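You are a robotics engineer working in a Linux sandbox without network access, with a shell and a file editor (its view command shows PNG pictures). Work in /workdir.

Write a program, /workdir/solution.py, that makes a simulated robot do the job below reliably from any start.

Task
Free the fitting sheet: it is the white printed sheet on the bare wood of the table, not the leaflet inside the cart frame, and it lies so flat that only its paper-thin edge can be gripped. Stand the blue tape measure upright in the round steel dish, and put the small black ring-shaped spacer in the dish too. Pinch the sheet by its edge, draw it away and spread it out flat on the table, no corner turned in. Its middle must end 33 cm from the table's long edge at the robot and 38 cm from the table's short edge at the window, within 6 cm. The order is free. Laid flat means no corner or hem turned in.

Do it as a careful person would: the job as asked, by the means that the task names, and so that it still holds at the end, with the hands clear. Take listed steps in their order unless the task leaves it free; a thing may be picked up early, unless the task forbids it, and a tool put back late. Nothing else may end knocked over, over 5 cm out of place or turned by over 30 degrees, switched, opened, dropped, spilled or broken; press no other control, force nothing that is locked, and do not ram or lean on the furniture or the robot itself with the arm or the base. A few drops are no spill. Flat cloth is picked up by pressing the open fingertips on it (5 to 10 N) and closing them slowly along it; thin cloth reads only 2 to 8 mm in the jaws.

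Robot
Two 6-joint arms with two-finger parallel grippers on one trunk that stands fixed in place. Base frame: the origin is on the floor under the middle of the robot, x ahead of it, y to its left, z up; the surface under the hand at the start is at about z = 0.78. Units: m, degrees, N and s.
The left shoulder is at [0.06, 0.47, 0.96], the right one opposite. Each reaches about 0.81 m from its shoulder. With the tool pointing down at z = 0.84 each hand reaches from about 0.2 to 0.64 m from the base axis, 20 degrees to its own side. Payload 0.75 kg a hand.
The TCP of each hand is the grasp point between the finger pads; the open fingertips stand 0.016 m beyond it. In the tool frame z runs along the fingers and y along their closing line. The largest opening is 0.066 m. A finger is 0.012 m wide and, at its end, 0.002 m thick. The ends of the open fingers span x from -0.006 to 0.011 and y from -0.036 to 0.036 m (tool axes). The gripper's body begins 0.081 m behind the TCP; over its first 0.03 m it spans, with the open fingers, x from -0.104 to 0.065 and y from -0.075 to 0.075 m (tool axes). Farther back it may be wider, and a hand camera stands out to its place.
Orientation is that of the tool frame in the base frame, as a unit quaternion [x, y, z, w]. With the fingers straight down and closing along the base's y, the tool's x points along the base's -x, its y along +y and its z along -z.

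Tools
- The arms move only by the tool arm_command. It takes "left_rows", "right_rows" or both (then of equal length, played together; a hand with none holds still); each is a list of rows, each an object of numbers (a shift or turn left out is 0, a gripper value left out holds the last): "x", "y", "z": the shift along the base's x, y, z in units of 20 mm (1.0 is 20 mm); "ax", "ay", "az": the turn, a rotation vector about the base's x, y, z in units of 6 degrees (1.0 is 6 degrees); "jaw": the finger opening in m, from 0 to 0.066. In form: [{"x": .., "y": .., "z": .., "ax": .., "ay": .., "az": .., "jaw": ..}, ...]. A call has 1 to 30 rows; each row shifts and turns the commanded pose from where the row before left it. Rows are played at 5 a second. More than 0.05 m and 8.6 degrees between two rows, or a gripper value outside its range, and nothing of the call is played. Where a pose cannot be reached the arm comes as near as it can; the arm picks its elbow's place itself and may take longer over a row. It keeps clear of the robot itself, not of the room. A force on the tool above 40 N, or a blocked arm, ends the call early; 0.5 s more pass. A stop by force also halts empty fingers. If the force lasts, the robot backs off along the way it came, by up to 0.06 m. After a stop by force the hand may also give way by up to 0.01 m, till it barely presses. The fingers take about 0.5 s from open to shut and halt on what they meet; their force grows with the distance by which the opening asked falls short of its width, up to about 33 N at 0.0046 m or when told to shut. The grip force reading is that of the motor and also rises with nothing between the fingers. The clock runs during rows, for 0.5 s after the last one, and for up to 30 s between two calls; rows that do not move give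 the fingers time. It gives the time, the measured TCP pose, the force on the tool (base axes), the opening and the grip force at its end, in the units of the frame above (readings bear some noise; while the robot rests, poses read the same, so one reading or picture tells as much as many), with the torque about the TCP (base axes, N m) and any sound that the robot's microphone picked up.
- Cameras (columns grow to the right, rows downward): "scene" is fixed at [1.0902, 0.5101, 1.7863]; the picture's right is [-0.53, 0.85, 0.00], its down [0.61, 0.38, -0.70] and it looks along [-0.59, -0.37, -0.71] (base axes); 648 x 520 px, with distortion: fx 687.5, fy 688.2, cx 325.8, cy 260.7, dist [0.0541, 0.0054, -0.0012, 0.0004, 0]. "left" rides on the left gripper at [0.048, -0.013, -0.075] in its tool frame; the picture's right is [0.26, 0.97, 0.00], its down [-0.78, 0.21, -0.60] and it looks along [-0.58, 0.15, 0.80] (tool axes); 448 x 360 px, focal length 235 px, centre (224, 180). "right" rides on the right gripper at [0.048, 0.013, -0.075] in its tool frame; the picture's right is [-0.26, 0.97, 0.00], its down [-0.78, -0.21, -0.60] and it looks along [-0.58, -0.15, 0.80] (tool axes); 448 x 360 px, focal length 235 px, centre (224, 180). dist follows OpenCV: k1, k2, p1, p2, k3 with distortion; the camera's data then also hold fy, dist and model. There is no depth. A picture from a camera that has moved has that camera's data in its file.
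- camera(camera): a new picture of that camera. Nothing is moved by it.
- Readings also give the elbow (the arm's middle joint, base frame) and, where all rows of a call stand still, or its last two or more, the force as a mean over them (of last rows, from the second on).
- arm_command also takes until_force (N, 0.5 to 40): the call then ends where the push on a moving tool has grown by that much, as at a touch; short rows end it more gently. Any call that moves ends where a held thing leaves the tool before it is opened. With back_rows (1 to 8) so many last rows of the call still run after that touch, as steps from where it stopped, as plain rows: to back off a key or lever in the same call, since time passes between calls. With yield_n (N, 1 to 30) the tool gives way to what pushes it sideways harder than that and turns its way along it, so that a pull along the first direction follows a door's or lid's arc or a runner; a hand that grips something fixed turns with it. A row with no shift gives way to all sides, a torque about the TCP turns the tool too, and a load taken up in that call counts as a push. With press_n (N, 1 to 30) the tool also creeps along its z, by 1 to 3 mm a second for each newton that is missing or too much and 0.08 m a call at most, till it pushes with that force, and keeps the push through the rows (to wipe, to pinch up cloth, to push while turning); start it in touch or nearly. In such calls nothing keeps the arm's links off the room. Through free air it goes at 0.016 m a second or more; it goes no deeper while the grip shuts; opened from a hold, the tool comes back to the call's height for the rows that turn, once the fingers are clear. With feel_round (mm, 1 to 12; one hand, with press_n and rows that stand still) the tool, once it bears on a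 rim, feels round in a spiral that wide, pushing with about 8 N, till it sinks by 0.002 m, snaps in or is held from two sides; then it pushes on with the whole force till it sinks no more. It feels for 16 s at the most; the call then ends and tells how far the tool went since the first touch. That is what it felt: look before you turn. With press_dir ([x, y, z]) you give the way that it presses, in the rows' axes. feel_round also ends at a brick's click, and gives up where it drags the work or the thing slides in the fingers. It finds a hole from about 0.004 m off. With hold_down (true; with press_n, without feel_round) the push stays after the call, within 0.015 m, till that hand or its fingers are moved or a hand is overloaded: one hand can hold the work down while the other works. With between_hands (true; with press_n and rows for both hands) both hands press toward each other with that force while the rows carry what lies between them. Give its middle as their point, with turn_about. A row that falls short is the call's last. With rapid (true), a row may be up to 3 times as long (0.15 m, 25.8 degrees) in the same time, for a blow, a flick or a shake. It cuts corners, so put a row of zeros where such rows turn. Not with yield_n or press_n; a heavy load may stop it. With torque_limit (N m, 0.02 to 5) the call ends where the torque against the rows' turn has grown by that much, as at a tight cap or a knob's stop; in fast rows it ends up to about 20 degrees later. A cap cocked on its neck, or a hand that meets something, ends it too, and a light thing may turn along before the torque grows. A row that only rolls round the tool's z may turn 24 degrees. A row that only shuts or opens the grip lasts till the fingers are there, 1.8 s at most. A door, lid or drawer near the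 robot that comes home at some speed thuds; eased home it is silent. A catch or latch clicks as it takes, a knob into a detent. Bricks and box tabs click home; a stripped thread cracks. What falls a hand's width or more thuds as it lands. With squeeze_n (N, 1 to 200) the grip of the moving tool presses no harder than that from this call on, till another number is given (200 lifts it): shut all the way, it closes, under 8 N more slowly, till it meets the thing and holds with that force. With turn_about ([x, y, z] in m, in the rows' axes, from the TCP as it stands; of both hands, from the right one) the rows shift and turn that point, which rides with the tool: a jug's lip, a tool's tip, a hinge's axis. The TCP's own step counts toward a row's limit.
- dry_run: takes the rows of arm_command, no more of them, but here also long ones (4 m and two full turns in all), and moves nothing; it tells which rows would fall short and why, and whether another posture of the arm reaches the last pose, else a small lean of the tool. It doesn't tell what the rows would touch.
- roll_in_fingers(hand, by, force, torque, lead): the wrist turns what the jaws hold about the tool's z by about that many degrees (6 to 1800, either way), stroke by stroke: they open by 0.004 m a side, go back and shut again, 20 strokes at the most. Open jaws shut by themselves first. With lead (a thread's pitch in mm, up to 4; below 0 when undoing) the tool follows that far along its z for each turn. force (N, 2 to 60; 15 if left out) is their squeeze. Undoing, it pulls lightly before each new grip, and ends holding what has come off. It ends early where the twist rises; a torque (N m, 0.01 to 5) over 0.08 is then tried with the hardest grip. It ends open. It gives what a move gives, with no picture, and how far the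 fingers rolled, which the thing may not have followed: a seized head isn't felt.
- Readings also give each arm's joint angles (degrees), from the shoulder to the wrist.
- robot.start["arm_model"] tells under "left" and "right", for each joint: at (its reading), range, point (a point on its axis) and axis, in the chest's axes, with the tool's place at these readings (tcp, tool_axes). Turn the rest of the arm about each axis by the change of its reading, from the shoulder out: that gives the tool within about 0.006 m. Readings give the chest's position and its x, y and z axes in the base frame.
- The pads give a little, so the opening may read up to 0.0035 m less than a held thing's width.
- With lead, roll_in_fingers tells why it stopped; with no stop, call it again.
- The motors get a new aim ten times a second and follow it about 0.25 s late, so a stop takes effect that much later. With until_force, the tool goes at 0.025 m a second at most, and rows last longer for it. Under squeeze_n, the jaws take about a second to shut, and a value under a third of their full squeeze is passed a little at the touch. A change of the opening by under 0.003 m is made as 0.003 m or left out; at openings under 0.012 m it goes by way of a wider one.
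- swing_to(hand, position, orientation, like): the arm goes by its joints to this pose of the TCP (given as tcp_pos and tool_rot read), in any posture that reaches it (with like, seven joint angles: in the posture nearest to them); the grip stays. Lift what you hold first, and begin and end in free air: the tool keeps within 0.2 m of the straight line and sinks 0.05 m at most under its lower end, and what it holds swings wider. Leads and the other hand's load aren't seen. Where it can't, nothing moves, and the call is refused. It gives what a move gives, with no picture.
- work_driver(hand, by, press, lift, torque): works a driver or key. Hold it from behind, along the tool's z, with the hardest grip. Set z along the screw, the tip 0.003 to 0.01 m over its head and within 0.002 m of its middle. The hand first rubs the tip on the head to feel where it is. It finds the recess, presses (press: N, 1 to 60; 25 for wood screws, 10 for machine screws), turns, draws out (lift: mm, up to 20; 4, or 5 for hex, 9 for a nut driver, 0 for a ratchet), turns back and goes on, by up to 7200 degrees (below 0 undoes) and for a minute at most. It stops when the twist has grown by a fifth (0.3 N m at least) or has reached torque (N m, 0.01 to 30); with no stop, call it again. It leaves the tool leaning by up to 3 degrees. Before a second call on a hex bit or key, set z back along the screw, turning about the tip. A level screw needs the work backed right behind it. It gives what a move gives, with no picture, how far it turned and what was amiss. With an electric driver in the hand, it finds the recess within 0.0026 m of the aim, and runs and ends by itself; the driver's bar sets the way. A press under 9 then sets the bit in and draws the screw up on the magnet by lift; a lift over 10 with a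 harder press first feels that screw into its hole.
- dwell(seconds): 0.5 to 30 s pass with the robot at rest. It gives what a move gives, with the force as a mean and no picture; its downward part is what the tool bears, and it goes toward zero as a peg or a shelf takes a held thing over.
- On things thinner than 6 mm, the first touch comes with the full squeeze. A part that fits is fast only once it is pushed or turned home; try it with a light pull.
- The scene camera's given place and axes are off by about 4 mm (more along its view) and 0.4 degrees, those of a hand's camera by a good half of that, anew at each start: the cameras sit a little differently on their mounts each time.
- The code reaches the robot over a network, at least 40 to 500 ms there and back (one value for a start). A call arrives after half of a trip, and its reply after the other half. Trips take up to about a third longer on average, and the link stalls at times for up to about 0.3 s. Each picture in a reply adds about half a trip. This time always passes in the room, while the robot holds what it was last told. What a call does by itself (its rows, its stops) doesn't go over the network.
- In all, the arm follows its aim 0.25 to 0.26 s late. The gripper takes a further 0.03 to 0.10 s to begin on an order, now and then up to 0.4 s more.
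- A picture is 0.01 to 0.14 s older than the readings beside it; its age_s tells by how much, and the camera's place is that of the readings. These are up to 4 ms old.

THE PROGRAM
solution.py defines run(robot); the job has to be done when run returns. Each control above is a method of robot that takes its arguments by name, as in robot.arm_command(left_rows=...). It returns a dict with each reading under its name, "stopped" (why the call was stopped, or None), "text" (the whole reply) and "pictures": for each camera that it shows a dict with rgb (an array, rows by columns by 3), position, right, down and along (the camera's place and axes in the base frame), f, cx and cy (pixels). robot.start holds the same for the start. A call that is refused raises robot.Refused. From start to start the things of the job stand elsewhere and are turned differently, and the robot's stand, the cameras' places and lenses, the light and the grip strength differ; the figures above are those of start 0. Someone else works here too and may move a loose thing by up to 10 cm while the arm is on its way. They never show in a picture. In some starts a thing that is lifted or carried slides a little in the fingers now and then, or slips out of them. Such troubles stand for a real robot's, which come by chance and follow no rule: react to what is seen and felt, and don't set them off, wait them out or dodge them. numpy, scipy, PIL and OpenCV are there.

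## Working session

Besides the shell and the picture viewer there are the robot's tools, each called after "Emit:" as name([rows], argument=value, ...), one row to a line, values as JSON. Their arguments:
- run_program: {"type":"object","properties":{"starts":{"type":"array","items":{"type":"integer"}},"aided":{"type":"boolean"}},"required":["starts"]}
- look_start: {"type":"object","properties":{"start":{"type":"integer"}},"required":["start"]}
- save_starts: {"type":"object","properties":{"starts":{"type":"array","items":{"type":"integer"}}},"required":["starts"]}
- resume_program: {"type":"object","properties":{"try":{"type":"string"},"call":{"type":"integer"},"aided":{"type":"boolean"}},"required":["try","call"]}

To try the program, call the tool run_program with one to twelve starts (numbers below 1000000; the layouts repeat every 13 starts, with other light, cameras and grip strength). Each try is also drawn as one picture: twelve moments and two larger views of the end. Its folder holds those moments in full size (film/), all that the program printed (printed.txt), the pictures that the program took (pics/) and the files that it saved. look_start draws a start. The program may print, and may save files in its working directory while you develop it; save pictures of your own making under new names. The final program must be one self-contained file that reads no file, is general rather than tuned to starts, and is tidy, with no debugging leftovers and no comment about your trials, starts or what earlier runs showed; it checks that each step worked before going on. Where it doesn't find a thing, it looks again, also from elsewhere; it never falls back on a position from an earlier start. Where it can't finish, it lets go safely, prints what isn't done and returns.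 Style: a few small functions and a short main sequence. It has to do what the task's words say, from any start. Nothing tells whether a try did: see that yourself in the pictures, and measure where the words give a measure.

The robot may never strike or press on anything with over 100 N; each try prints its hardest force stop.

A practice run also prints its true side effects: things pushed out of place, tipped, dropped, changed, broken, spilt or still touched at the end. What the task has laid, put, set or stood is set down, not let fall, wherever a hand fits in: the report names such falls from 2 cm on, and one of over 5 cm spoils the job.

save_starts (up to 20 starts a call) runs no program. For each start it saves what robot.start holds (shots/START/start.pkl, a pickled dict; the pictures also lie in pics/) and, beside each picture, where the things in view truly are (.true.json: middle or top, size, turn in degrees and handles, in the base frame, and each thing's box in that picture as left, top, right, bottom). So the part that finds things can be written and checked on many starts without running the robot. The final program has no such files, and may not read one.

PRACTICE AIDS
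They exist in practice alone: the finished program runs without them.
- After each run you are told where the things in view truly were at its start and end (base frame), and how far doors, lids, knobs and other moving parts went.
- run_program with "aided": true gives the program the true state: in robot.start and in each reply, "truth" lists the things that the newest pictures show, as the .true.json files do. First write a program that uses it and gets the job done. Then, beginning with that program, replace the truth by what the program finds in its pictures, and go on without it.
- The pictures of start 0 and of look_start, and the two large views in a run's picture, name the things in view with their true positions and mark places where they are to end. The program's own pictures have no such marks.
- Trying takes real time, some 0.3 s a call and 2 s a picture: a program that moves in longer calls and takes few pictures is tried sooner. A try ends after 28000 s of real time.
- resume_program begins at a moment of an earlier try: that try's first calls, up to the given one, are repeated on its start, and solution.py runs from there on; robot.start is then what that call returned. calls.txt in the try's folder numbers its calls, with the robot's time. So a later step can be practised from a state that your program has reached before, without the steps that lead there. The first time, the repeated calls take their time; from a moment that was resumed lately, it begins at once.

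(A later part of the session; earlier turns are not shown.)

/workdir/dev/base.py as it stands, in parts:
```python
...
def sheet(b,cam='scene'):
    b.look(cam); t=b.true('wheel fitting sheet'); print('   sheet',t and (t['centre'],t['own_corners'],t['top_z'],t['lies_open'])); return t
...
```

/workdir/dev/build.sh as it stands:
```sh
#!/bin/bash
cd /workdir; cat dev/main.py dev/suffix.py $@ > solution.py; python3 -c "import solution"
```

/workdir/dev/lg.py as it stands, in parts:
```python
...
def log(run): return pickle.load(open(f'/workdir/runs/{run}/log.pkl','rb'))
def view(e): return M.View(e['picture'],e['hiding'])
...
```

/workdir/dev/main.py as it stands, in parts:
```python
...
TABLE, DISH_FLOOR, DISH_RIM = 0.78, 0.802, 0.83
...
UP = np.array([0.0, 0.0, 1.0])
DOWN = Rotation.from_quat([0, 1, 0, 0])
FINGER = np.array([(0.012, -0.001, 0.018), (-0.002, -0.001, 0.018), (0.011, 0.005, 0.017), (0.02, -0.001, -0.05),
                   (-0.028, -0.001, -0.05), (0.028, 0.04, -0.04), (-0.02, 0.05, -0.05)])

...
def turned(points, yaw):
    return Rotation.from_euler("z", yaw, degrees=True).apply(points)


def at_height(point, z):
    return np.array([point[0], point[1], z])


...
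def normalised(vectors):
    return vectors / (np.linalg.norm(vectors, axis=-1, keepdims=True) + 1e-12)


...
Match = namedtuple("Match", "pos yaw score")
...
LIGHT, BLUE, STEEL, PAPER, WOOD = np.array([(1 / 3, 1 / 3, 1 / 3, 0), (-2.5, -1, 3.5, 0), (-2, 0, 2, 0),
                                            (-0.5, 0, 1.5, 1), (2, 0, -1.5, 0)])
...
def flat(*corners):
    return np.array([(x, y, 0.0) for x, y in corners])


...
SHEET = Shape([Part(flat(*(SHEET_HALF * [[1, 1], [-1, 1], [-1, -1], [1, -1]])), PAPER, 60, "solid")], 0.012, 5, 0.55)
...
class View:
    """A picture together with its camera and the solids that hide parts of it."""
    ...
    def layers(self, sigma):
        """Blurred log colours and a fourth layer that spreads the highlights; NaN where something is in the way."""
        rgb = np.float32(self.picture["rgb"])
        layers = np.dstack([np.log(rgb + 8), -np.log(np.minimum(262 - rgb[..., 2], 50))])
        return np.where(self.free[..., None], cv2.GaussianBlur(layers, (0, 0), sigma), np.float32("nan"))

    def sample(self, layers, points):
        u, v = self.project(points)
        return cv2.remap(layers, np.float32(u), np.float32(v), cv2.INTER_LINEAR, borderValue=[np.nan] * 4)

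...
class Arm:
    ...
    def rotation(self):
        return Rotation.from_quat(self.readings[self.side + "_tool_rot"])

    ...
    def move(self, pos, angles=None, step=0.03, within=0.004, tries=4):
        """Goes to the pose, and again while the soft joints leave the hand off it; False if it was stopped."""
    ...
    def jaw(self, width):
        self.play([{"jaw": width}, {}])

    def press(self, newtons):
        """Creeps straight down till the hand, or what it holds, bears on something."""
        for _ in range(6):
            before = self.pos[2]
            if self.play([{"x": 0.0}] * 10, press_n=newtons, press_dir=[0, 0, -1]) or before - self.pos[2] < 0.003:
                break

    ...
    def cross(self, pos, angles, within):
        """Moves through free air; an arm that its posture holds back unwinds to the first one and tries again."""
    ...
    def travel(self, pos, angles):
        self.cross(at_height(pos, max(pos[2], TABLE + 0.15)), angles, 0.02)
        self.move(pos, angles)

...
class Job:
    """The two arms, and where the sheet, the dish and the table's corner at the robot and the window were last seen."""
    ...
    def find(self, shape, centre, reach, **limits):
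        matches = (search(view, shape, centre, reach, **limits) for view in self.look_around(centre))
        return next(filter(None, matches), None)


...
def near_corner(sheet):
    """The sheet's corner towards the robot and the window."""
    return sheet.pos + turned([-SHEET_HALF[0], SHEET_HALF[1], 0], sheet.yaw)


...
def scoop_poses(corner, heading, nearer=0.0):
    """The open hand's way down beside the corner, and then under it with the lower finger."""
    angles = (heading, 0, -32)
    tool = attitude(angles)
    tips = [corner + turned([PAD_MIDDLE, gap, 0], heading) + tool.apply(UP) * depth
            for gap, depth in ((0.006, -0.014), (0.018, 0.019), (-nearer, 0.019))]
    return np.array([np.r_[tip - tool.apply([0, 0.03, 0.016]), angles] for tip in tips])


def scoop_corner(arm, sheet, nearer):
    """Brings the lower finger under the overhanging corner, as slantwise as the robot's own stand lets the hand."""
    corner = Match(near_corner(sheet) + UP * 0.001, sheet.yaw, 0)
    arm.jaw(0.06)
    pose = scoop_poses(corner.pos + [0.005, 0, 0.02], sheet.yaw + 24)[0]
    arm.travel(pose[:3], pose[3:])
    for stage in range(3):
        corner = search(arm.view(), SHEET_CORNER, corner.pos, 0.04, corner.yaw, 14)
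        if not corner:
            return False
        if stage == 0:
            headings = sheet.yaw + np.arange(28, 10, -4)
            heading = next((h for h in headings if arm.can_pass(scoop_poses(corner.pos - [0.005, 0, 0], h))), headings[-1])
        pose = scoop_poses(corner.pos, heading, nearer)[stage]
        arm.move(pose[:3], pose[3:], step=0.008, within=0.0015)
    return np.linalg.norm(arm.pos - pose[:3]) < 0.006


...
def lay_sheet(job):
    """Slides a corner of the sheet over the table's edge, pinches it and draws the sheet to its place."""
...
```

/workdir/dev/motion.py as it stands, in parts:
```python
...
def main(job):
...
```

View /workdir/view/a.png

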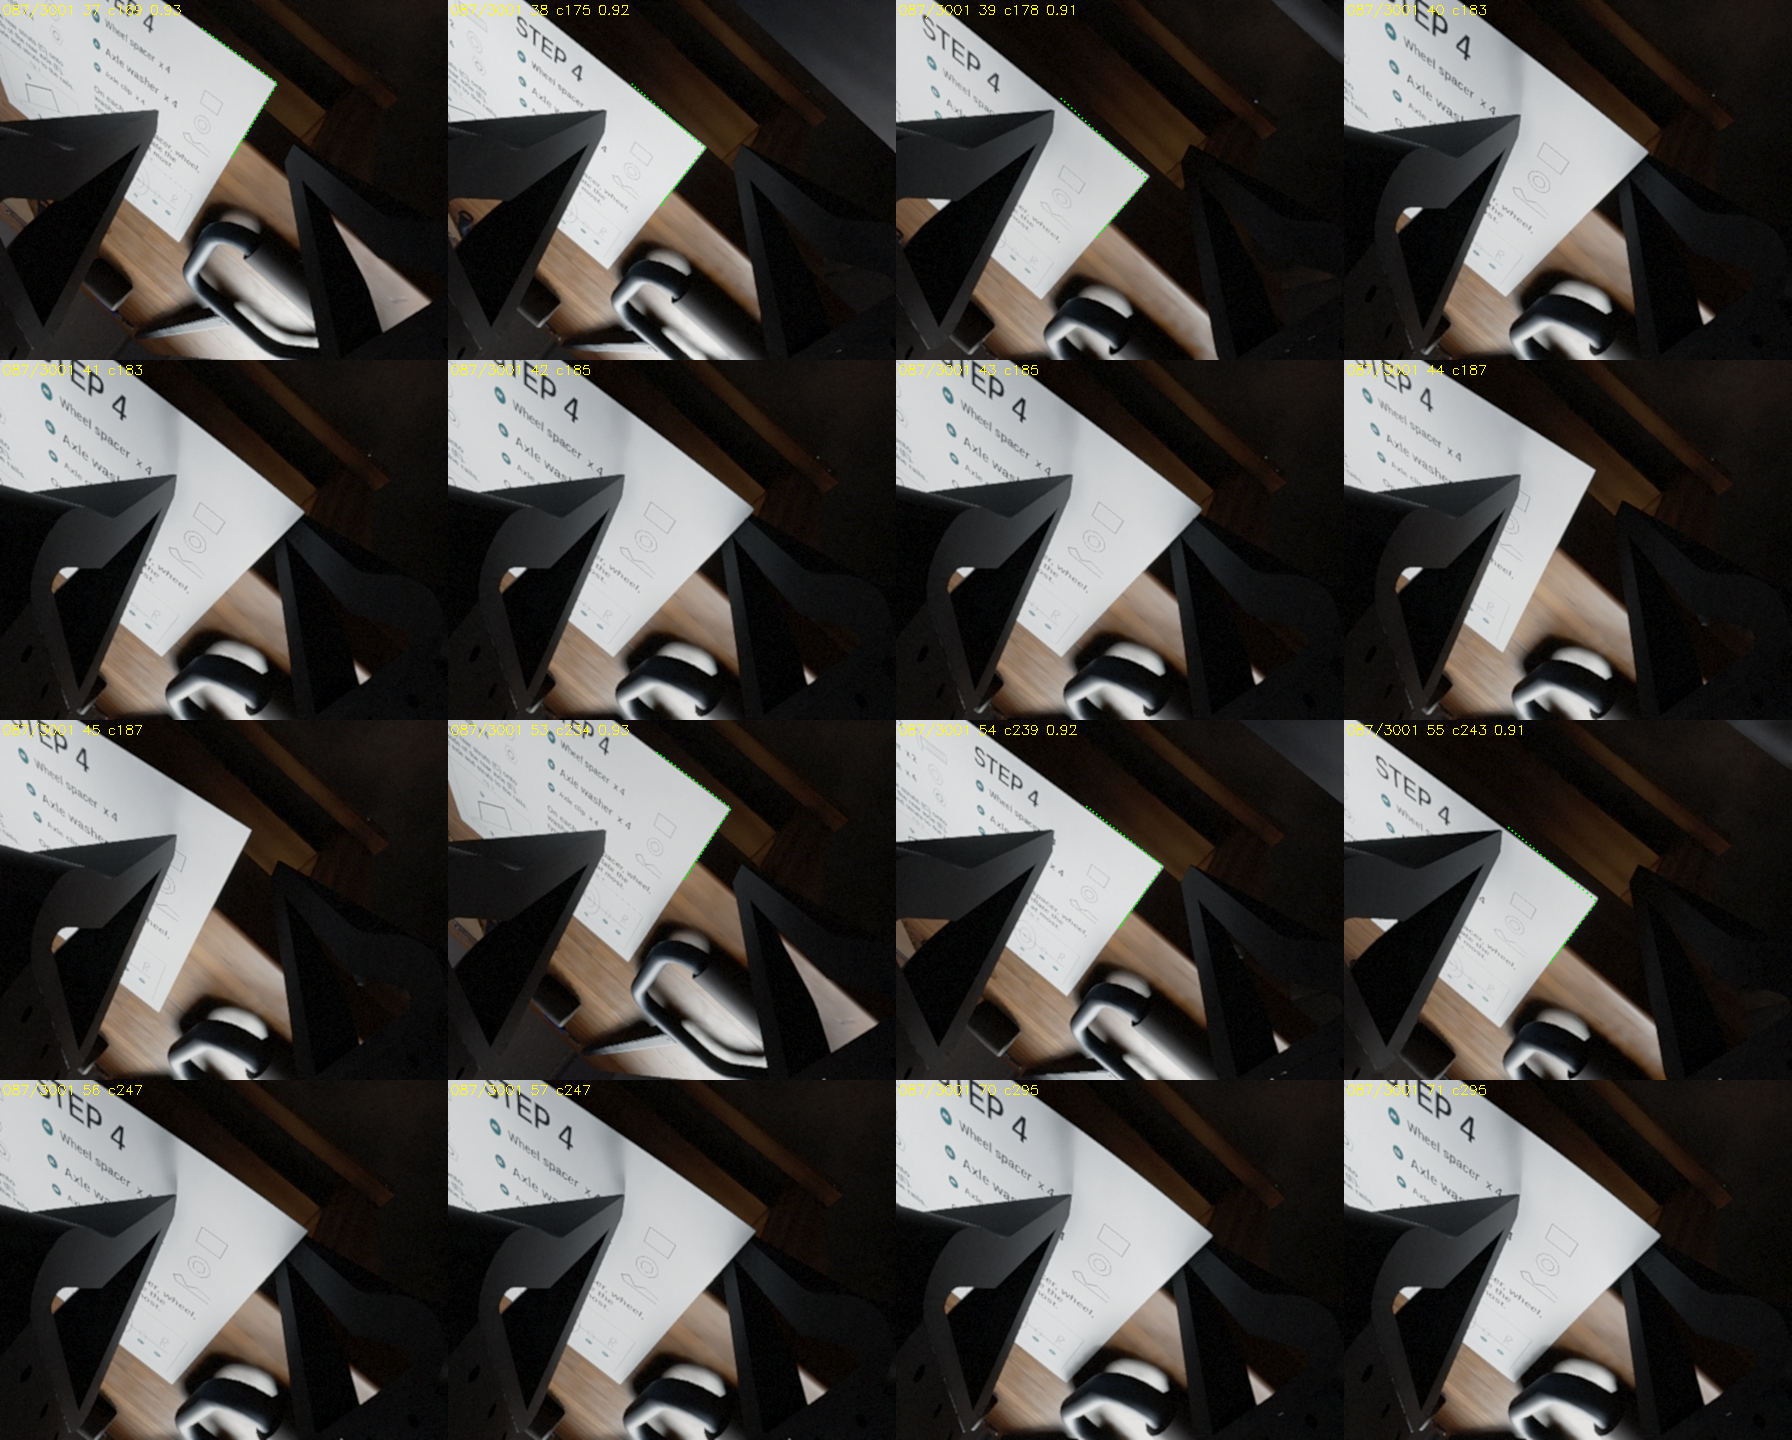

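```bash
cd /workdir && cat > dev/t45.py <<'E'
import sys,os,glob; sys.path.insert(0,'/workdir/dev')
from lg import *
def tri(E,P):
    A=0;b=0
    for e,p in zip(E,P):
        d=M.normalised(p-e); Q=np.eye(3)-np.outer(d,d); A=A+Q; b=b+Q@e
    x=np.linalg.solve(A,b); return x,max(np.linalg.norm(np.cross(M.normalised(p-e),x-e)) for e,p in zip(E,P))
mm=lambda a:(np.array(a)*1000).round().astype(int).tolist()
for f in sorted(glob.glob('/workdir/runs/%s_*/log.pkl'%sys.argv[1])):
    r=f.split('/')[-2]; L=log(r)
    ev=[e for e in L['events'] if e[2] in('>scoop_corner','<scoop_corner','<pinch_corner')]
    for i,e in enumerate(ev):
        if e[2]!='>scoop_corner' or i+1>=len(ev): continue
        end=ev[i+1]; V=[k for k,v in enumerate(L['views']) if e[0]<v['call']<=end[0]]
        if not end[3] or i+2>=len(ev): continue
        res='OK' if ev[i+2][3] else 'p-'
        F=[(k,m) for k,n,m,*_ in L['finds'] if k in V]
        if min(m[2] for k,m in F)<.78: continue
        E=[np.array(L['views'][k]['picture']['position']) for k,m in F]; P=[m[0] for k,m in F]
        x,err=tri(E,P); x01,e01=tri(E[:2],P[:2]); x12,e12=tri(E[1:],P[1:])
        c=[c for c in L['calls'] if c['n']==end[0]][0]; q=M.Rotation.from_quat(c['rd']['left_tool_rot']); h=(q*M.DOWN.inv()).as_euler('ZYX',degrees=True)[0]
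        tool=lambda p:q.inv().apply(p-np.array(c['rd']['left_tcp_pos']))-[0,.03,.016]
        print(r[:3],r[9:].rjust(5),res,'w%.0f'%(ev[i+2][5]*1000),'h%.0f'%h,'dz',mm([x[2]-.781,x01[2]-.781,x12[2]-.781]),'err %.1f'%(err*1000),'flat',mm(tool(P[-1])),'tri',mm(tool(x)),'tri12',mm(tool(x12)),'n',ev[i+2][0]-end[0])
E
python3 dev/t45.py '0[78]?'
```

```text
071   110 p- w0 h26 dz [-9, -12, -4] err 0.6 flat [5, 1, -18] tri [0, 5, -10] tri12 [3, 3, -14] n 16
071   110 p- w0 h27 dz [-12, -14, -9] err 0.7 flat [5, 1, -20] tri [-1, 7, -9] tri12 [0, 5, -11] n 16
071   110 p- w0 h21 dz [-11, -12, -9] err 0.5 flat [5, 0, -20] tri [-1, 5, -10] tri12 [0, 4, -12] n 16
071   111 p- w0 h32 dz [-82, -90, -67] err 1.8 flat [5, 1, -18] tri [-29, 32, 59] tri12 [-23, 27, 44] n 16
071   111 p- w0 h33 dz [-93, -77, -127] err 0.8 flat [5, 1, -20] tri [-30, 35, 69] tri12 [-42, 48, 101] n 16
071   111 p- w0 h33 dz [-95, -76, -118] err 1.1 flat [5, -1, -18] tri [-33, 34, 72] tri12 [-42, 43, 94] n 16
071   111 p- w0 h33 dz [-71, -76, -70] err 1.2 flat [4, 1, -19] tri [-26, 28, 48] tri12 [-26, 27, 46] n 16
071   111 p- w0 h32 dz [-72, -74, -74] err 1.6 flat [6, 0, -20] tri [-26, 28, 48] tri12 [-27, 29, 49] n 16
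071   111 p- w0 h33 dz [-59, -75, -48] err 2.0 flat [5, 0, -20] tri [-21, 21, 36] tri12 [-17, 18, 25] n 16
071   111 p- w0 h33 dz [-71, -94, -57] err 1.7 flat [6, 0, -19] tri [-26, 27, 48] tri12 [-20, 22, 34] n 16
071   111 p- w0 h33 dz [-70, -99, -52] err 2.5 flat [4, 0, -20] tri [-26, 25, 47] tri12 [-19, 19, 30] n 16
071   111 p- w0 h33 dz [-63, -67, -61] err 2.1 flat [5, 1, -19] tri [-22, 25, 40] tri12 [-22, 25, 38] n 16
071   111 p- w0 h33 dz [-82, -88, -80] err 2.2 flat [4, -1, -19] tri [-31, 30, 58] tri12 [-31, 30, 56] n 16
071   111 p- w0 h32 dz [-63, -86, -44] err 2.4 flat [6, 0, -19] tri [-22, 24, 41] tri12 [-14, 17, 22] n 16
071   111 p- w0 h32 dz [-69, -121, -53] err 2.2 flat [4, 0, -19] tri [-27, 26, 46] tri12 [-20, 21, 31] n 16
071   111 p- w0 h32 dz [-81, -58, -78] err 2.6 flat [4, 0, -19] tri [-31, 30, 58] tri12 [-30, 30, 55] n 16
071   113 p- w0 h28 dz [-11, -12, -11] err 1.1 flat [5, 1, -20] tri [0, 6, -9] tri12 [0, 6, -10] n 16
071   113 p- w0 h31 dz [-10, -10, -7] err 1.1 flat [4, 0, -19] tri [-1, 5, -10] tri12 [1, 3, -13] n 16
071   113 p- w0 h31 dz [-12, -8, -15] err 1.1 flat [4, 1, -20] tri [-2, 6, -9] tri12 [-3, 6, -6] n 16
071   113 p- w0 h36 dz [-13, -13, -8] err 1.4 flat [5, 0, -19] tri [-1, 6, -8] tri12 [1, 4, -11] n 16
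071   114 p- w0 h28 dz [28, 25, 29] err 2.5 flat [6, 1, -19] tri [21, -13, -44] tri12 [21, -12, -45] n 16
071   114 p- w0 h30 dz [43, 74, 30] err 1.6 flat [6, 1, -19] tri [29, -18, -58] tri12 [22, -12, -46] n 16
071   114 p- w0 h31 dz [44, 47, 36] err 2.4 flat [5, 0, -20] tri [29, -19, -60] tri12 [25, -15, -53] n 16
071   114 p- w0 h30 dz [35, 40, 31] err 2.2 flat [6, 1, -19] tri [25, -15, -50] tri12 [23, -12, -47] n 16
071   114 p- w0 h31 dz [27, 24, 28] err 2.5 flat [5, 0, -18] tri [19, -12, -43] tri12 [20, -11, -44] n 16
071   114 p- w0 h33 dz [33, 22, 36] err 2.7 flat [6, 0, -19] tri [24, -15, -49] tri12 [26, -15, -53] n 16
071   114 p- w0 h28 dz [28, 21, 32] err 2.4 flat [5, 0, -18] tri [20, -13, -43] tri12 [23, -14, -48] n 16
071   114 p- w0 h32 dz [31, 29, 31] err 2.4 flat [5, 1, -18] tri [22, -13, -46] tri12 [22, -12, -46] n 16
071   114 p- w0 h29 dz [29, 25, 31] err 2.7 flat [5, 0, -18] tri [20, -13, -44] tri12 [22, -13, -47] n 16
071   114 p- w0 h34 dz [42, 40, 28] err 3.0 flat [5, 0, -19] tri [28, -19, -58] tri12 [20, -12, -45] n 16
071   116 p- w0 h24 dz [-14, -33, -6] err 1.3 flat [6, 0, -19] tri [-1, 5, -6] tri12 [3, 2, -14] n 16
071   116 p- w0 h23 dz [-21, -30, -17] err 1.7 flat [5, -1, -20] tri [-5, 6, 1] tri12 [-3, 5, -4] n 16
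071   116 p- w0 h22 dz [-21, -18, -24] err 1.3 flat [5, 0, -19] tri [-6, 8, 1] tri12 [-7, 10, 3] n 16
071   116 p- w0 h20 dz [-19, -21, -18] err 1.6 flat [5, 1, -19] tri [-5, 8, -1] tri12 [-4, 8, -2] n 16
071   116 p- w0 h21 dz [-24, -18, -31] err 0.9 flat [5, 0, -19] tri [-7, 9, 4] tri12 [-10, 12, 10] n 16
072   104 OK w2 h28 dz [-30, -70, -22] err 2.7 flat [5, 1, -19] tri [-10, 11, 10] tri12 [-6, 9, 2] n 10
072   110 OK w1 h29 dz [-12, -12, -10] err 1.1 flat [5, -1, -20] tri [-1, 5, -8] tri12 [0, 3, -11] n 10
072   111 OK w2 h32 dz [-53, -89, -37] err 1.8 flat [6, 0, -19] tri [-18, 19, 32] tri12 [-12, 14, 16] n 10
072   113 p- w0 h26 dz [-12, -8, -15] err 1.1 flat [5, 1, -19] tri [-1, 6, -9] tri12 [-2, 7, -5] n 12
072   113 p- w0 h31 dz [-10, -5, -13] err 1.5 flat [3, -4, -20] tri [-3, 1, -10] tri12 [-4, 1, -8] n 12
072   113 OK w1 h32 dz [-7, -9, -4] err 1.0 flat [5, 0, -19] tri [1, 4, -13] tri12 [3, 2, -16] n 6
072   116 OK w1 h25 dz [-19, -18, -19] err 1.4 flat [4, 1, -19] tri [-6, 8, -1] tri12 [-6, 8, -1] n 11
073  1002 OK w2 h31 dz [-5, 104, -8] err 2.5 flat [5, 2, -20] tri [1, 2, -14] tri12 [0, 4, -12] n 10
073  1003 OK w2 h31 dz [36, 42, 34] err 3.7 flat [5, 1, -20] tri [28, -11, -55] tri12 [26, -12, -52] n 13
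073  1004 OK w2 h28 dz [-3, 0, -6] err 0.6 flat [4, 2, -21] tri [3, 4, -18] tri12 [2, 4, -16] n 8
073  1005 OK w1 h28 dz [31, 69, -26] err 5.9 flat [6, 0, -20] tri [14, -17, -46] tri12 [-7, 9, 6] n 8
073  1006 OK w2 h23 dz [9, 12, 3] err 2.8 flat [5, 2, -20] tri [11, 1, -30] tri12 [8, 2, -24] n 8
077  1007 OK w2 h26 dz [-11, -14, -9] err 0.5 flat [5, 2, -19] tri [-1, 6, -9] tri12 [0, 5, -11] n 10
077  1008 OK w2 h32 dz [-111, -140, -99] err 1.3 flat [6, 1, -20] tri [-39, 44, 84] tri12 [-34, 40, 73] n 10
077  1009 OK w2 h31 dz [10, 18, 7] err 1.2 flat [6, 1, -20] tri [12, -2, -30] tri12 [10, -1, -27] n 8
077  1010 OK w2 h27 dz [-13, -11, -14] err 0.2 flat [5, 1, -20] tri [-1, 6, -7] tri12 [-2, 7, -6] n 8
077  1011 OK w2 h31 dz [23, 36, 5] err 1.2 flat [5, 0, -20] tri [16, -10, -42] tri12 [8, -2, -25] n 6
077  1012 OK w2 h32 dz [37, 35, 38] err 5.6 flat [5, 2, -20] tri [31, -8, -57] tri12 [31, -11, -57] n 16
077  1013 OK w2 h32 dz [-22, -17, -25] err 1.0 flat [6, 1, -20] tri [-5, 9, 1] tri12 [-7, 11, 4] n 13
081  1001 OK w1 h28 dz [-45, -46, -46] err 2.4 flat [5, 2, -19] tri [-15, 18, 24] tri12 [-16, 20, 24] n 8
081   111 OK w2 h33 dz [-40, -168, -22] err 3.9 flat [6, 4, -21] tri [-13, 19, 16] tri12 [-5, 13, -1] n 10
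081   116 OK w1 h24 dz [-11, -9, -14] err 1.1 flat [5, 0, -19] tri [-1, 4, -8] tri12 [-2, 6, -6] n 10
081  2000 OK w2 h32 dz [38, 36, 42] err 6.4 flat [6, 0, -20] tri [33, -10, -59] tri12 [34, -14, -61] n 8
081  2001 OK w2 h31 dz [-23, -29, -31] err 1.7 flat [5, 0, -20] tri [-6, 8, 2] tri12 [-9, 12, 8] n 8
082   114 OK w2 h29 dz [31, 29, 30] err 2.0 flat [6, 2, -20] tri [22, -13, -47] tri12 [22, -12, -47] n 10
082  2002 OK w2 h32 dz [-95, -114, -77] err 1.7 flat [4, 1, -20] tri [-38, 37, 69] tri12 [-31, 31, 52] n 10
082  2003 OK w2 h32 dz [-19, -14, -25] err 1.5 flat [4, 2, -20] tri [-6, 8, -2] tri12 [-9, 11, 4] n 10
082  2004 OK w2 h29 dz [24, 19, 31] err 1.5 flat [6, 1, -20] tri [21, -7, -43] tri12 [25, -11, -50] n 11
082  2005 OK w2 h28 dz [-1, 2, -4] err 0.5 flat [5, 2, -20] tri [4, 2, -20] tri12 [3, 3, -17] n 10
082  2006 p- w45 h32 dz [129, 496, 59] err 5.6 flat [4, -1, -20] tri [50, -57, -136] tri12 [24, -27, -73] n 2
082  2006 p- w0 h35 dz [47, 102, 11] err 7.1 flat [4, 2, -22] tri [19, -24, -61] tri12 [6, -6, -29] n 16
082  2006 p- w0 h32 dz [47, 108, -15] err 6.5 flat [5, 4, -22] tri [20, -21, -62] tri12 [-4, 9, -8] n 16
082  2006 OK w2 h31 dz [30, 188, -7] err 6.9 flat [5, -2, -18] tri [13, -19, -42] tri12 [-1, -1, -10] n 10
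083   114 OK w2 h27 dz [39, 39, 30] err 2.9 flat [6, 1, -20] tri [27, -15, -56] tri12 [22, -11, -48] n 6
083  2000 OK w2 h31 dz [49, 38, 60] err 6.0 flat [5, 1, -21] tri [38, -11, -71] tri12 [44, -17, -81] n 10
083  2006 OK w2 h31 dz [-52, 664, -81] err 7.3 flat [4, 1, -20] tri [-21, 16, 33] tri12 [-32, 30, 58] n 10
083  2007 OK w1 h27 dz [16, 17, 13] err 3.2 flat [5, 1, -19] tri [14, -2, -36] tri12 [13, -2, -33] n 8
083  2008 OK w2 h26 dz [-12, -18, -2] err 0.7 flat [4, 0, -19] tri [-1, 4, -7] tri12 [3, 1, -17] n 10
083  2009 OK w2 h28 dz [-72, -68, -72] err 1.4 flat [5, 1, -20] tri [-25, 25, 50] tri12 [-25, 25, 50] n 14
083  2010 OK w1 h31 dz [7, 9, 5] err 0.3 flat [5, 2, -20] tri [9, -1, -27] tri12 [7, 0, -25] n 8
084   113 OK w2 h20 dz [-8, -10, -5] err 0.7 flat [4, 0, -20] tri [0, 3, -13] tri12 [2, 2, -15] n 8
084   114 OK w1 h26 dz [39, 37, 37] err 4.7 flat [5, 1, -20] tri [27, -16, -55] tri12 [26, -13, -55] n 10
084   116 OK w2 h20 dz [-28, -29, -26] err 0.8 flat [5, 1, -20] tri [-9, 11, 7] tri12 [-8, 10, 5] n 12
084  2008 OK w1 h19 dz [-19, -26, -14] err 1.3 flat [5, 1, -20] tri [-4, 8, -2] tri12 [-2, 6, -7] n 13
084  2011 OK w1 h24 dz [-8, -6, -7] err 1.2 flat [6, 1, -21] tri [2, 4, -14] tri12 [3, 3, -14] n 8
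084  2013 OK w1 h32 dz [55, 53, 60] err 4.6 flat [4, -1, -21] tri [41, -15, -77] tri12 [43, -19, -80] n 16
084  2019 OK w2 h32 dz [7, 54, -44] err 7.5 flat [6, 0, -20] tri [4, -8, -23] tri12 [-16, 15, 23] n 10
085  2014 OK w2 h21 dz [-30, -70, -21] err 0.8 flat [5, 1, -20] tri [-10, 11, 9] tri12 [-6, 8, 1] n 8
085  2015 OK w2 h29 dz [-46, -45, -45] err 1.2 flat [5, 1, -20] tri [-15, 15, 26] tri12 [-15, 16, 25] n 12
085  2016 OK w1 h28 dz [-17, 5, -27] err 1.5 flat [5, 0, -21] tri [-4, 5, -4] tri12 [-8, 10, 6] n 10
085  2017 OK w2 h31 dz [48, 85, 38] err 3.6 flat [5, 1, -21] tri [34, -13, -68] tri12 [28, -11, -58] n 16
085  2018 p- w28 h32 dz [-2, -4, 0] err 0.5 flat [5, 1, -20] tri [4, 2, -18] tri12 [5, 1, -20] n 6
085  2018 OK w2 h34 dz [-4, -4, -5] err 0.8 flat [6, 5, -20] tri [3, 7, -17] tri12 [3, 6, -16] n 8
085  2018 OK w2 h30 dz [-1, -2, -1] err 0.3 flat [5, 5, -23] tri [4, 6, -21] tri12 [4, 6, -22] n 8
085  2020 OK w2 h27 dz [14, 13, 15] err 3.4 flat [5, 1, -19] tri [13, -1, -35] tri12 [13, -3, -34] n 8
085  2021 OK w1 h29 dz [-9, -12, 0] err 1.2 flat [6, 1, -21] tri [2, 4, -12] tri12 [6, 1, -20] n 8
087  2012 OK w1 h31 dz [41, 112, 25] err 1.9 flat [6, 2, -20] tri [28, -14, -58] tri12 [20, -8, -43] n 12
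087  3000 OK w2 h32 dz [45, 103, 26] err 2.2 flat [5, 1, -20] tri [29, -15, -62] tri12 [19, -8, -45] n 13
087  3001 p- w45 h31 dz [39, 30, 62] err 3.7 flat [6, 2, -20] tri [34, -9, -60] tri12 [47, -17, -81] n 6
087  3001 p- w45 h28 dz [39, 26, 57] err 2.2 flat [6, 3, -22] tri [34, -8, -61] tri12 [44, -15, -78] n 6
087  3001 p- w46 h32 dz [39, 28, 61] err 3.3 flat [6, 6, -23] tri [34, -5, -63] tri12 [46, -13, -83] n 2
087  3002 OK w2 h25 dz [-24, -26, -21] err 0.3 flat [5, 0, -20] tri [-7, 8, 4] tri12 [-5, 7, 1] n 10
087  3002 OK w2 h28 dz [-17, -18, -15] err 0.3 flat [5, 2, -21] tri [-4, 8, -5] tri12 [-3, 8, -6] n 8
087  3003 OK w2 h27 dz [-53, -70, -47] err 0.6 flat [6, 1, -20] tri [-18, 19, 32] tri12 [-15, 17, 25] n 12
087  3004 OK w2 h31 dz [-15, -15, -13] err 0.4 flat [5, 2, -20] tri [-2, 6, -5] tri12 [-2, 6, -7] n 10
087  3005 p- w45 h31 dz [51, 56, 47] err 0.9 flat [6, 2, -21] tri [36, -13, -71] tri12 [34, -12, -67] n 6
087  3005 p- w28 h29 dz [54, 56, 53] err 1.5 flat [5, 2, -22] tri [36, -15, -75] tri12 [36, -15, -74] n 13
087  3005 p- w28 h26 dz [50, 53, 47] err 0.5 flat [6, 5, -22] tri [36, -11, -71] tri12 [34, -10, -68] n 9
087  3005 OK w2 h33 dz [53, 56, 50] err 1.6 flat [5, 0, -19] tri [36, -16, -72] tri12 [35, -16, -68] n 16
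087  3006 OK w2 h28 dz [2, 1, 2] err 0.5 flat [4, 1, -21] tri [5, 1, -23] tri12 [6, 1, -23] n 6
087  3007 OK w2 h30 dz [-107, -184, -70] err 5.5 flat [5, 0, -19] tri [-43, 37, 83] tri12 [-28, 25, 48] n 10
087    49 OK w1 h31 dz [31, 40, 26] err 2.4 flat [5, 0, -20] tri [22, -12, -49] tri12 [19, -9, -45] n 8
```

```bash
cd /workdir && cat > dev/t46.py <<'E'
import sys,os,glob; sys.path.insert(0,'/workdir/dev')
from lg import *
def on_pad(v):
    rd=v['rd']; q=M.Rotation.from_quat(rd['left_tool_rot']); view=M.View(v['picture'])
    across, along = np.meshgrid(np.arange(-0.02, 0.025, 0.0005), np.arange(0.03, -0.02, -0.0005))
    pad = np.stack([across, np.full_like(across, rd['left_grip_width'] / 2), along], -1)
    white = view.sample(view.layers(0.7), np.array(rd['left_tcp_pos']) + pad @ q.as_matrix().T)[..., :3] @ M.PAPER[:3]
    seed = white[0].argmax()
    patches = cv2.connectedComponents(np.uint8(white > white[0, seed] - 0.7))[1]
    k=np.argmax((patches == patches[0, seed]) * (1 + across - along))
    return '%d:(%.0f,%.0f)'%(rd['left_grip_width']*1000,(across.flat[k]-.005)*1000,along.flat[k]*1000)
if __name__=='__main__':
  for f in sorted(glob.glob('/workdir/runs/%s_*/log.pkl'%sys.argv[1])):
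    r=f.split('/')[-2]; L=log(r)
    if r[:3]=='071': continue
    ev=[e for e in L['events'] if e[2] in('>pinch_corner','<pinch_corner')]
    for e,end in zip(ev[::2],ev[1::2]):
        V=[v for v in L['views'] if e[0]<v['call']<=end[0] and not v['hiding']]
        print(r[:3],r[9:].rjust(5),'OK' if end[3] else 'p-',*[on_pad(v) for v in V])
E
python3 dev/t46.py '0[78]?'
```

```text
072   104 OK 44:(-3,3) 44:(0,4) 27:(-3,5) 27:(-1,5)
072   110 OK 45:(-2,1) 45:(-2,2) 28:(-5,3) 28:(1,3)
072   111 OK 45:(-5,-3) 45:(-0,-2) 28:(-5,0) 28:(-0,0)
072   113 p- 45:(-3,3) 45:(0,5) 28:(9,11) 28:(8,10) 28:(-1,-4)
072   113 p- 45:(-4,0) 45:(0,4) 28:(6,10) 28:(4,10) 28:(-0,2)
072   113 OK 45:(1,-6) 28:(0,-7)
072   116 OK 44:(-10,-7) 44:(-0,6) 44:(6,5) 27:(1,11)
073  1002 OK 45:(-5,7) 45:(-2,9) 45:(2,8) 27:(2,10)
073  1003 OK 45:(3,5) 45:(3,5) 45:(3,6) 28:(2,12) 28:(1,12)
073  1004 OK 45:(-2,-1) 45:(-0,0) 28:(-1,3)
073  1005 OK 44:(0,-8) 27:(-3,-5) 27:(-2,-4)
073  1006 OK 44:(-3,6) 44:(-0,7) 27:(-0,6)
077  1007 OK 44:(-2,-0) 44:(-1,0) 28:(-2,-0) 28:(-1,-2)
077  1008 OK 45:(-6,-4) 45:(0,-2) 28:(-13,-18) 28:(1,-2)
077  1009 OK 45:(-2,-3) 45:(-0,0) 28:(0,-0)
077  1010 OK 45:(-3,1) 45:(-0,1) 28:(-0,-1)
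077  1011 OK 44:(1,2) 28:(0,6)
077  1012 OK 45:(6,-5) 45:(6,-6) 45:(4,-7) 27:(4,-4) 27:(4,-5) 27:(4,-4)
077  1013 OK 45:(-6,7) 45:(1,12) 28:(-5,14) 28:(-1,16) 28:(2,14)
081  1001 OK 45:(-5,-1) 45:(-1,-1) 28:(-1,-3)
081   111 OK 45:(-3,-5) 45:(-1,-3) 28:(-6,-2) 28:(-0,-0)
081   116 OK 44:(-4,1) 44:(-2,3) 27:(-3,1) 27:(-0,3)
081  2000 OK 45:(3,-5) 28:(-1,2) 28:(-0,2)
081  2001 OK 44:(-6,9) 44:(-0,10) 27:(-1,8)
082   114 OK 44:(4,-4) 44:(3,-4) 44:(3,-3) 27:(2,-1)
082  2002 OK 44:(-5,2) 44:(-0,4) 28:(-3,4) 28:(-1,4)
082  2003 OK 44:(-4,4) 44:(-2,6) 27:(-3,5) 27:(0,6)
082  2004 OK 45:(4,4) 45:(4,3) 45:(3,3) 28:(1,4)
082  2005 OK 45:(-3,2) 45:(-1,3) 28:(-4,7) 28:(0,8)
082  2006 p- 45:(0,16)
082  2006 p- 45:(-9,-4) 45:(-9,-5) 45:(-9,-4) 27:(-7,-8) 27:(-7,-3) 27:(15,-13)
082  2006 p- 44:(-8,2) 44:(10,5) 44:(13,-6) 27:(20,-20) 27:(20,-18) 27:(20,-16)
082  2006 OK 44:(-6,-1) 44:(-1,2) 27:(-3,5) 27:(-0,6)
083   114 OK 45:(0,-1) 27:(-1,-0)
083  2000 OK 44:(5,-6) 28:(-0,-1) 28:(-1,1) 28:(-1,5)
083  2006 OK 44:(-4,-3) 44:(-1,-1) 27:(-3,-0) 27:(-0,3)
083  2007 OK 44:(-4,7) 44:(-1,11) 27:(-1,12)
083  2008 OK 45:(-5,2) 45:(-1,2) 28:(-3,2) 28:(0,3)
083  2009 OK 44:(-7,-1) 44:(-4,1) 44:(1,-1) 28:(-3,1) 28:(-2,1) 28:(2,0)
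083  2010 OK 44:(-2,4) 27:(-3,5) 27:(-2,6)
084   113 OK 44:(-3,4) 44:(-2,7) 27:(-1,10)
084   114 OK 45:(-1,-0) 45:(-0,1) 28:(-3,4) 28:(-0,3)
084   116 OK 44:(-7,3) 44:(-2,3) 28:(-2,1) 28:(-2,4) 28:(-0,4)
084   116 OK 44:(-2,-4) 44:(1,-2) 28:(-5,-0) 28:(-6,-1) 28:(-7,-1)
084  2008 OK 44:(-6,-2) 44:(0,-2) 27:(-4,-2) 27:(-3,2) 27:(-2,5)
084  2011 OK 44:(-3,-5) 44:(-1,-4) 27:(-1,-4)
084  2013 OK 45:(10,-7) 45:(9,-6) 45:(9,-6) 27:(8,-1) 27:(8,-0) 27:(5,3)
084  2019 OK 45:(-8,2) 45:(-2,1) 27:(-6,5) 27:(1,5)
085  2014 OK 44:(-5,0) 44:(1,-1) 27:(-2,-1)
085  2015 OK 44:(-3,-3) 44:(-2,-1) 44:(-0,-0) 27:(-3,1) 27:(-0,1)
085  2016 OK 45:(-2,-7) 28:(-6,-3) 28:(-3,-5) 28:(0,-3)
085  2017 OK 44:(4,1) 44:(4,1) 44:(4,1) 28:(3,5) 28:(3,6) 28:(3,6)
085  2018 p- 45:(-5,12) 45:(-1,12) 28:(-1,17)
085  2018 OK 45:(-4,3) 45:(-0,3) 28:(-1,-3)
085  2018 OK 44:(-2,-2) 44:(-0,-3) 27:(1,6)
085  2020 OK 44:(-5,7) 44:(-1,8) 27:(-1,5)
085  2021 OK 45:(-0,-4) 27:(-2,-4) 27:(-1,-2)
087  2012 OK 44:(-2,9) 44:(-1,12) 27:(3,11) 27:(9,-1) 27:(1,15)
087  3000 OK 44:(-3,9) 44:(1,9) 28:(-2,17) 28:(6,11) 28:(2,14)
087  3001 p- 44:(12,-6) 44:(13,-5) 44:(20,-20)
087  3001 p- 44:(13,-7) 44:(12,-2) 44:(20,-20)
087  3001 p- 45:(15,-13)
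087  3001 p- 44:(-14,-20)
087  3002 OK 45:(-4,0) 45:(-0,-3) 27:(-2,-1) 27:(-2,-1)
087  3002 OK 45:(-5,-6) 45:(1,-4) 28:(-2,-6)
087  3003 OK 45:(-5,5) 45:(-1,5) 28:(-2,4) 28:(-3,7) 28:(1,7)
087  3004 OK 45:(-5,5) 45:(-0,7) 28:(-3,7) 28:(0,7)
087  3005 p- 44:(11,-7) 44:(14,-3) 44:(15,-18)
087  3005 p- 45:(9,-7) 45:(9,-8) 45:(8,-7) 28:(5,15) 28:(6,14) 28:(1,16)
087  3005 p- 45:(12,-7) 45:(11,-6) 45:(9,15) 28:(5,16)
087  3005 OK 44:(6,-3) 44:(6,-3) 44:(6,-2) 27:(3,4) 27:(2,4) 27:(3,3)
087  3006 OK 45:(-0,-6) 28:(-1,-7)
087  3007 OK 44:(-7,1) 44:(-2,3) 27:(-5,8) 27:(2,10)
087    49 OK 44:(-2,0) 28:(-3,5) 28:(0,5)
```

```bash
cd /workdir && cat > dev/t47.py <<'E'
import sys,os,glob; sys.path.insert(0,'/workdir/dev')
from lg import *
from t46 import on_pad
R=[]
for f in sorted(glob.glob('/workdir/runs/0[78]?_*/log.pkl')):
    r=f.split('/')[-2]; L=log(r)
    if r[:3]<'072': continue
    ev=[e for e in L['events'] if e[2] in('>pinch_corner','<pinch_corner')]
    for e,end in list(zip(ev[::2],ev[1::2]))[:1]:
        V=[v for v in L['views'] if e[0]<v['call']<=end[0] and not v['hiding']]
        P=[c for c in L['calls'] if c['n']<e[0] and 'slide_sheet' in c['by'][:3] and 'press_n' in c['rows']]
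        if not P: continue
        a,l=eval(on_pad(V[0]).split(':')[1]); z=(P[-1]['rd']['left_tcp_pos'][2]-.78)*1000
        R.append((z,a,l,r))
R.sort()
for x in R: print('%.1f'%x[0],*x[1:])
A=np.array([x[:3] for x in R]); print(np.corrcoef(A.T))
E
python3 dev/t47.py
```

```text
14.6 -6 -4 077_start1008
14.6 -3 -5 081_start111
14.7 -5 -3 072_start111
14.9 -7 -1 083_start2009
15.7 -5 0 085_start2014
15.8 -2 0 077_start1007
15.8 -2 1 072_start110
15.9 -10 -7 072_start116
15.9 -7 3 084_start116
15.9 -6 -2 084_start2008
15.9 -6 7 077_start1013
15.9 -6 9 081_start2001
15.9 -4 1 081_start116
16.0 -5 2 083_start2008
16.0 0 -4 085_start2021
16.1 -5 12 085_start2018
16.1 -4 0 087_start3002
16.1 -3 2 082_start2005
16.2 -5 7 085_start2020
16.2 -2 -1 073_start1004
16.2 0 -6 087_start3006
16.3 -4 7 083_start2007
16.5 -3 6 073_start1006
16.6 -2 -7 085_start2016
16.7 -5 7 073_start1002
16.8 -5 5 087_start3004
16.8 -2 4 083_start2010
16.9 -4 4 082_start2003
16.9 -2 -3 077_start1009
17.1 -3 1 077_start1010
17.1 -3 4 084_start113
17.3 -3 -5 084_start2011
17.5 -3 3 072_start113
18.1 6 -5 077_start1012
18.2 -5 -1 081_start1001
18.2 3 -5 081_start2000
18.3 -3 3 072_start104
18.3 4 -4 082_start114
18.3 5 -6 083_start2000
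18.3 10 -7 084_start2013
18.3 12 -6 087_start3001
18.4 -8 2 084_start2019
18.4 -5 2 082_start2002
18.4 -5 5 087_start3003
18.4 -3 -3 085_start2015
18.4 -2 0 087_start49
18.4 0 -8 073_start1005
18.4 1 2 077_start1011
18.5 -2 9 087_start2012
18.5 0 -1 083_start114
18.6 -7 1 087_start3007
18.6 -3 9 087_start3000
18.7 -4 -3 083_start2006
18.7 -1 0 084_start114
18.7 0 16 082_start2006
18.8 11 -7 087_start3005
19.1 4 4 082_start2004
19.2 3 5 073_start1003
19.2 4 1 085_start2017
[[ 1.          0.51713069  0.02703058]
 [ 0.51713069  1.         -0.35671462]
 [ 0.02703058 -0.35671462  1.        ]]
```

```bash
cd /workdir && cat dev/r1.py dev/r2.py; for s in 3001 3005 3002; do grep -m1 -n ">bring_to_edge" runs/087_start$s/events.txt; grep -m1 -n ">scoop" runs/087_start$s/events.txt; done; sed -n 138,146p runs/087_start3001/calls.txt; awk '/>draw_sheet/{p=1} p' runs/087_start3002/events.txt | head -20 | cut -c1-250; tail -25 runs/087_start3003/events.txt | head -3; grep "@dish" runs/087_start300[34]/events.txt
```

```text
def _test(robot):
    job=_job(robot,0); s=round((_S['truth']['steel parts dish']['centre'][1]+.14)/.05)*.05 if 'steel parts dish' in _S['truth'] else 0; job.corner[1]+=s
    draw_sheet(job,job.corner+GOAL+SHORT_OF_GOAL); _z('drawn'); print(job.left.angles.round()); let_sheet_go(job.left); job.park(); job.view(); _z('free')
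ON_SIDE=np.array([(0.03-z,x,y+0.016) for x,y,z in CASE])
LY=Shape([Part(ON_SIDE,LIGHT,48,'edge'),Part(ring(0.0278,0.032)-[0.004,0,0],BLUE,32,'solid')],0.005,15,0.6,0.016)
def _t(tag,arm):
    t=_S['truth']['tape measure']; print(tag,t['centre'],t['yaw'],t['tilt'],t['foot_top_z'],'tcp',arm.pos.round(3),arm.angles.round(),arm.width)
def _test(robot):
    job=_job(robot,0); job.park(); arm=job.right; lean=30
    m=search(job.view(),LY._replace(slack=0),job.sheet.pos,SHEET_HALF+.05)
    def pose(m,X,Z):
        a=(m.yaw-20,lean,0); return m.pos+unit(m.yaw-20)*X+UP*Z-attitude(a).apply([-0.003,0,0.017]),a
    arm.jaw(OPEN)
    arm.travel(*pose(m,-.04,.07)); m=search(arm.view(),LY,m.pos,.03,m.yaw,30); 
    arm.move(*pose(m,-.03,.04),within=.003); m=search(arm.view(),LY,m.pos,.01,m.yaw,0) or m
    arm.move(*pose(m,-.026,.012),step=.01,within=.002); _t('down',arm)
    arm.move(*pose(m,-.008,.012),step=.005,within=.003,tries=2); _t('in',arm); arm.view()
    h=m.yaw-20
    arc=[np.r_[arm.pos+unit(m.yaw)*(0.045-0.048*np.cos(np.radians(20+t)))+UP*(0.048*np.sin(np.radians(20+t))-0.016+t*0.00008),h,lean-t/3,0] for t in np.arange(15,91,15)]
    print(arm.play([{'jaw':0.0}]+arm.rows(np.array(arc)))); _t('arc',arm); arm.view(); job.view()
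    arm.release(); _t('free',arm); job.view()
80:140 160 >bring_to_edge
94:163 195 >scoop_corner left
94:169 204 >bring_to_edge
108:191 241 >scoop_corner left
94:167 182 >bring_to_edge
108:192 219 >scoop_corner left
138 158.4 s camera
139 159.6 s arm_command
140 159.7 s camera
141 162.7 s arm_command
142 162.8 s camera
143 164.6 s arm_command
144 167.4 s arm_command
145 168.2 s arm_command
146 168.3 s camera
219 242 >draw_sheet
220 242 see 54 SHEET [0.365, 0.136] 7 0.8 
223 245 see 55 SHEET [0.375, 0.135] 0 0.78 
226 247 see 56 SHEET [0.402, 0.134] -14 0.81 
228 249 see 57 SHEET [0.451, 0.136] -16 0.8 
230 251 see 58 SHEET [0.502, 0.133] -17 0.76 
231 253 <draw_sheet None
237 265 see 59 SHEET [0.543, 0.147] -27 0.9 
237 265 >bring_to_edge
237 265 >survey
238 265 see 60 SHEET [0.543, 0.147] -27 0.9 
242 272 see 61 SHEET_CORNER [0.513, 0.337] -25 0.91 
242 272 see 61 TABLE_CORNER [0.28, 0.526] 2 0.78 
242 272 <survey True
242 272 >slide_sheet left
252 297 <slide_sheet None [0.328, 0.143, 0.841] 0.0
252 297 >survey
255 300 see 62 SHEET [0.364, 0.14] -5 0.9 
259 305 see 63 SHEET_CORNER [0.277, 0.299] -2 0.85 
259 305 see 63 TABLE_CORNER [0.281, 0.529] 2 0.77 
159 209 see 36 SHEET_CORNER [0.247, 0.275] 7 0.86 
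159 209 see 36 TABLE_CORNER [0.287, 0.517] 0 0.76 
159 209 <survey True
runs/087_start3003/events.txt:58 70 see 15 spacer@dish [0.349, -0.136] 0 0.88 
runs/087_start3003/events.txt:132 168 see 30 tape measure@dish [0.396, -0.137] 94 0.9 
runs/087_start3003/events.txt:134 170 see 31 spacer@dish [0.348, -0.135] 0 0.87 
runs/087_start3003/events.txt:136 171 see 32 tape measure@dish [0.396, -0.137] 93 0.9 
runs/087_start3004/events.txt:56 63 see 15 tape measure@dish [0.386, -0.137] 92 0.87 
runs/087_start3004/events.txt:127 142 see 30 spacer@dish [0.345, -0.134] 0 0.87 
runs/087_start3004/events.txt:129 144 see 31 tape measure@dish [0.386, -0.137] 93 0.88 
runs/087_start3004/events.txt:131 145 see 32 spacer@dish [0.345, -0.135] 0 0.86 
```

```bash
cd /workdir && cp dev/main.py dev/main_087.py && python3 - <<'E'
s=open('dev/main.py').read()
def rep(a,b):
    global s
    assert s.count(a)==1,a
    s=s.replace(a,b)
rep('''    return np.array([np.r_[tip - tool.apply([0, 0.03, 0.016]), angles] for tip in tips])
''','''    return np.array([np.r_[tip - tool.apply(LOWER_TIP), angles] for tip in tips])


def feel_table(arm, sheet):
    """Touches the sheet with the slanting hand's lower finger, to learn what height this posture reads there."""
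    pose = scoop_poses(near_corner(sheet) + turned([0.07, -0.075, 0.025], sheet.yaw), sheet.yaw + 26)[0]
    arm.travel(pose[:3], pose[3:])
    arm.press(3)
    level = (arm.pos + arm.rotation.apply(LOWER_TIP))[2]
    arm.move(at_height(arm.pos, pose[2] + 0.01), pose[3:], step=0.015, within=0.008, tries=2)
    return level
''')
rep('''    corner = Match(near_corner(sheet) + UP * 0.001, sheet.yaw, 0)
    arm.jaw(0.06)
    pose = scoop_poses(corner.pos + [0.005, 0, 0.02], sheet.yaw + 24)[0]
    arm.travel(pose[:3], pose[3:])
''','''    arm.jaw(2 * LOWER_TIP[1])
    corner = Match(at_height(near_corner(sheet), feel_table(arm, sheet)), sheet.yaw, 0)
    pose = scoop_poses(corner.pos + [0.005, 0, 0.02], sheet.yaw + 24)[0]
    arm.move(pose[:3], pose[3:], step=0.02)
''')
rep('''DOWN = Rotation.from_quat([0, 1, 0, 0])
''','''DOWN = Rotation.from_quat([0, 1, 0, 0])
LOWER_TIP = np.array([0.0, 0.03, 0.016])  # of the hand that scoops up the sheet's corner, in its own frame
''')
open('dev/main.py','w').write(s)
E
cat > dev/r4.py <<'E'

_ft = feel_table
def feel_table(arm, sheet):
    l = _ft(arm, sheet); print('level %.1f' % ((l - TABLE) * 1000), end=' '); return l
_op = off_pad_middle
def off_pad_middle(arm):
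    o = _op(arm); print('%d:%.0f' % (arm.width * 1000, o * 1000), end=' '); return o
def _test(robot):
    job = Job(robot)
    job.sheet = job.find(SHEET, np.array([0.47, 0.15, TABLE]), np.array([0.17, 0.25]), swing=30)
    job.corner = near_corner(job.sheet) + [0.02, 0.24, 0]
    print(lay_sheet(job))
E
dev/build.sh dev/r4.py; for s in 3001 3005 3007 3003 3000 3002; do grep -B6 -m1 ">scoop" runs/087_start$s/events.txt | head -2; done
```

```text
156 186 >survey
159 190 see 35 SHEET [0.364, 0.152] 3 0.93 
184 232 >survey
187 235 see 41 SHEET [0.36, 0.15] 3 0.87 
179 206 >survey
182 209 see 40 SHEET [0.363, 0.185] 3 0.88 
152 200 >survey
155 203 see 35 SHEET [0.358, 0.136] 3 0.93 
214 294 >survey
217 298 see 49 SHEET [0.36, 0.187] 3 0.92 
185 210 >survey
188 214 see 41 SHEET [0.364, 0.144] 5 0.9 
```

Emit:
resume_program(try="087_start3001", call=159, aided=true)

```text
start 3001: the program ran to its end; ended at 488 s after 234 calls; force stops 0; side effects: none; picture: runs/088_start3001/film.png
truly, at the start (base frame, m): tape measure middle [0.435, 0.221, 0.814], turned 177.0 degrees; parts dish top [0.38, -0.14, 0.802], turned 90.0 degrees; wheel spacer middle [0.332, 0.072, 0.791], turned 63.0 degrees; wheel fitting sheet middle [0.415, 0.135, 0.78], its own corners [[0.533, 0.001, 0.78], [0.513, 0.284, 0.78], [0.297, 0.269, 0.78], [0.317, -0.014, 0.78]], 100% lying open; assembly table right end top [0.61, 0.14, 0.78], turned 90.0 degrees; steel parts dish middle [0.38, -0.14, 0.809], turned 90.0 degrees; lock nut middle [0.513, -0.218, 0.849], turned 90.0 degrees
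truly, at the end (base frame, m): tape measure middle [0.395, -0.136, 0.836], turned 91.0 degrees; wheel spacer middle [0.354, -0.135, 0.813], turned 0.0 degrees; wheel fitting sheet middle [0.585, 0.162, 0.78], its own corners [[0.704, 0.029, 0.78], [0.682, 0.312, 0.78], [0.467, 0.296, 0.78], [0.488, 0.013, 0.78]], 100% lying open; assembly table right end top [0.61, 0.14, 0.78], turned 90.0 degrees; steel parts dish middle [0.38, -0.14, 0.809], turned 90.0 degrees; lock nut middle [0.513, -0.218, 0.849], turned 90.0 degrees
level 6.9 44:4 44:4 44:4 28:-9 28:-12 28:-13 level 6.7 45:9 45:9 45:3 27:-15 level 6.6 44:9 44:9 44:8 28:-13 28:-13 28:-13 True
sur+ bri+ sco+ pin- sur+ sli sur+ sli sur+ bri+ sco+ pin- sur+ sli sur+ sli sur+ bri+ sco+ pin+ dra lie+ stops 0
```

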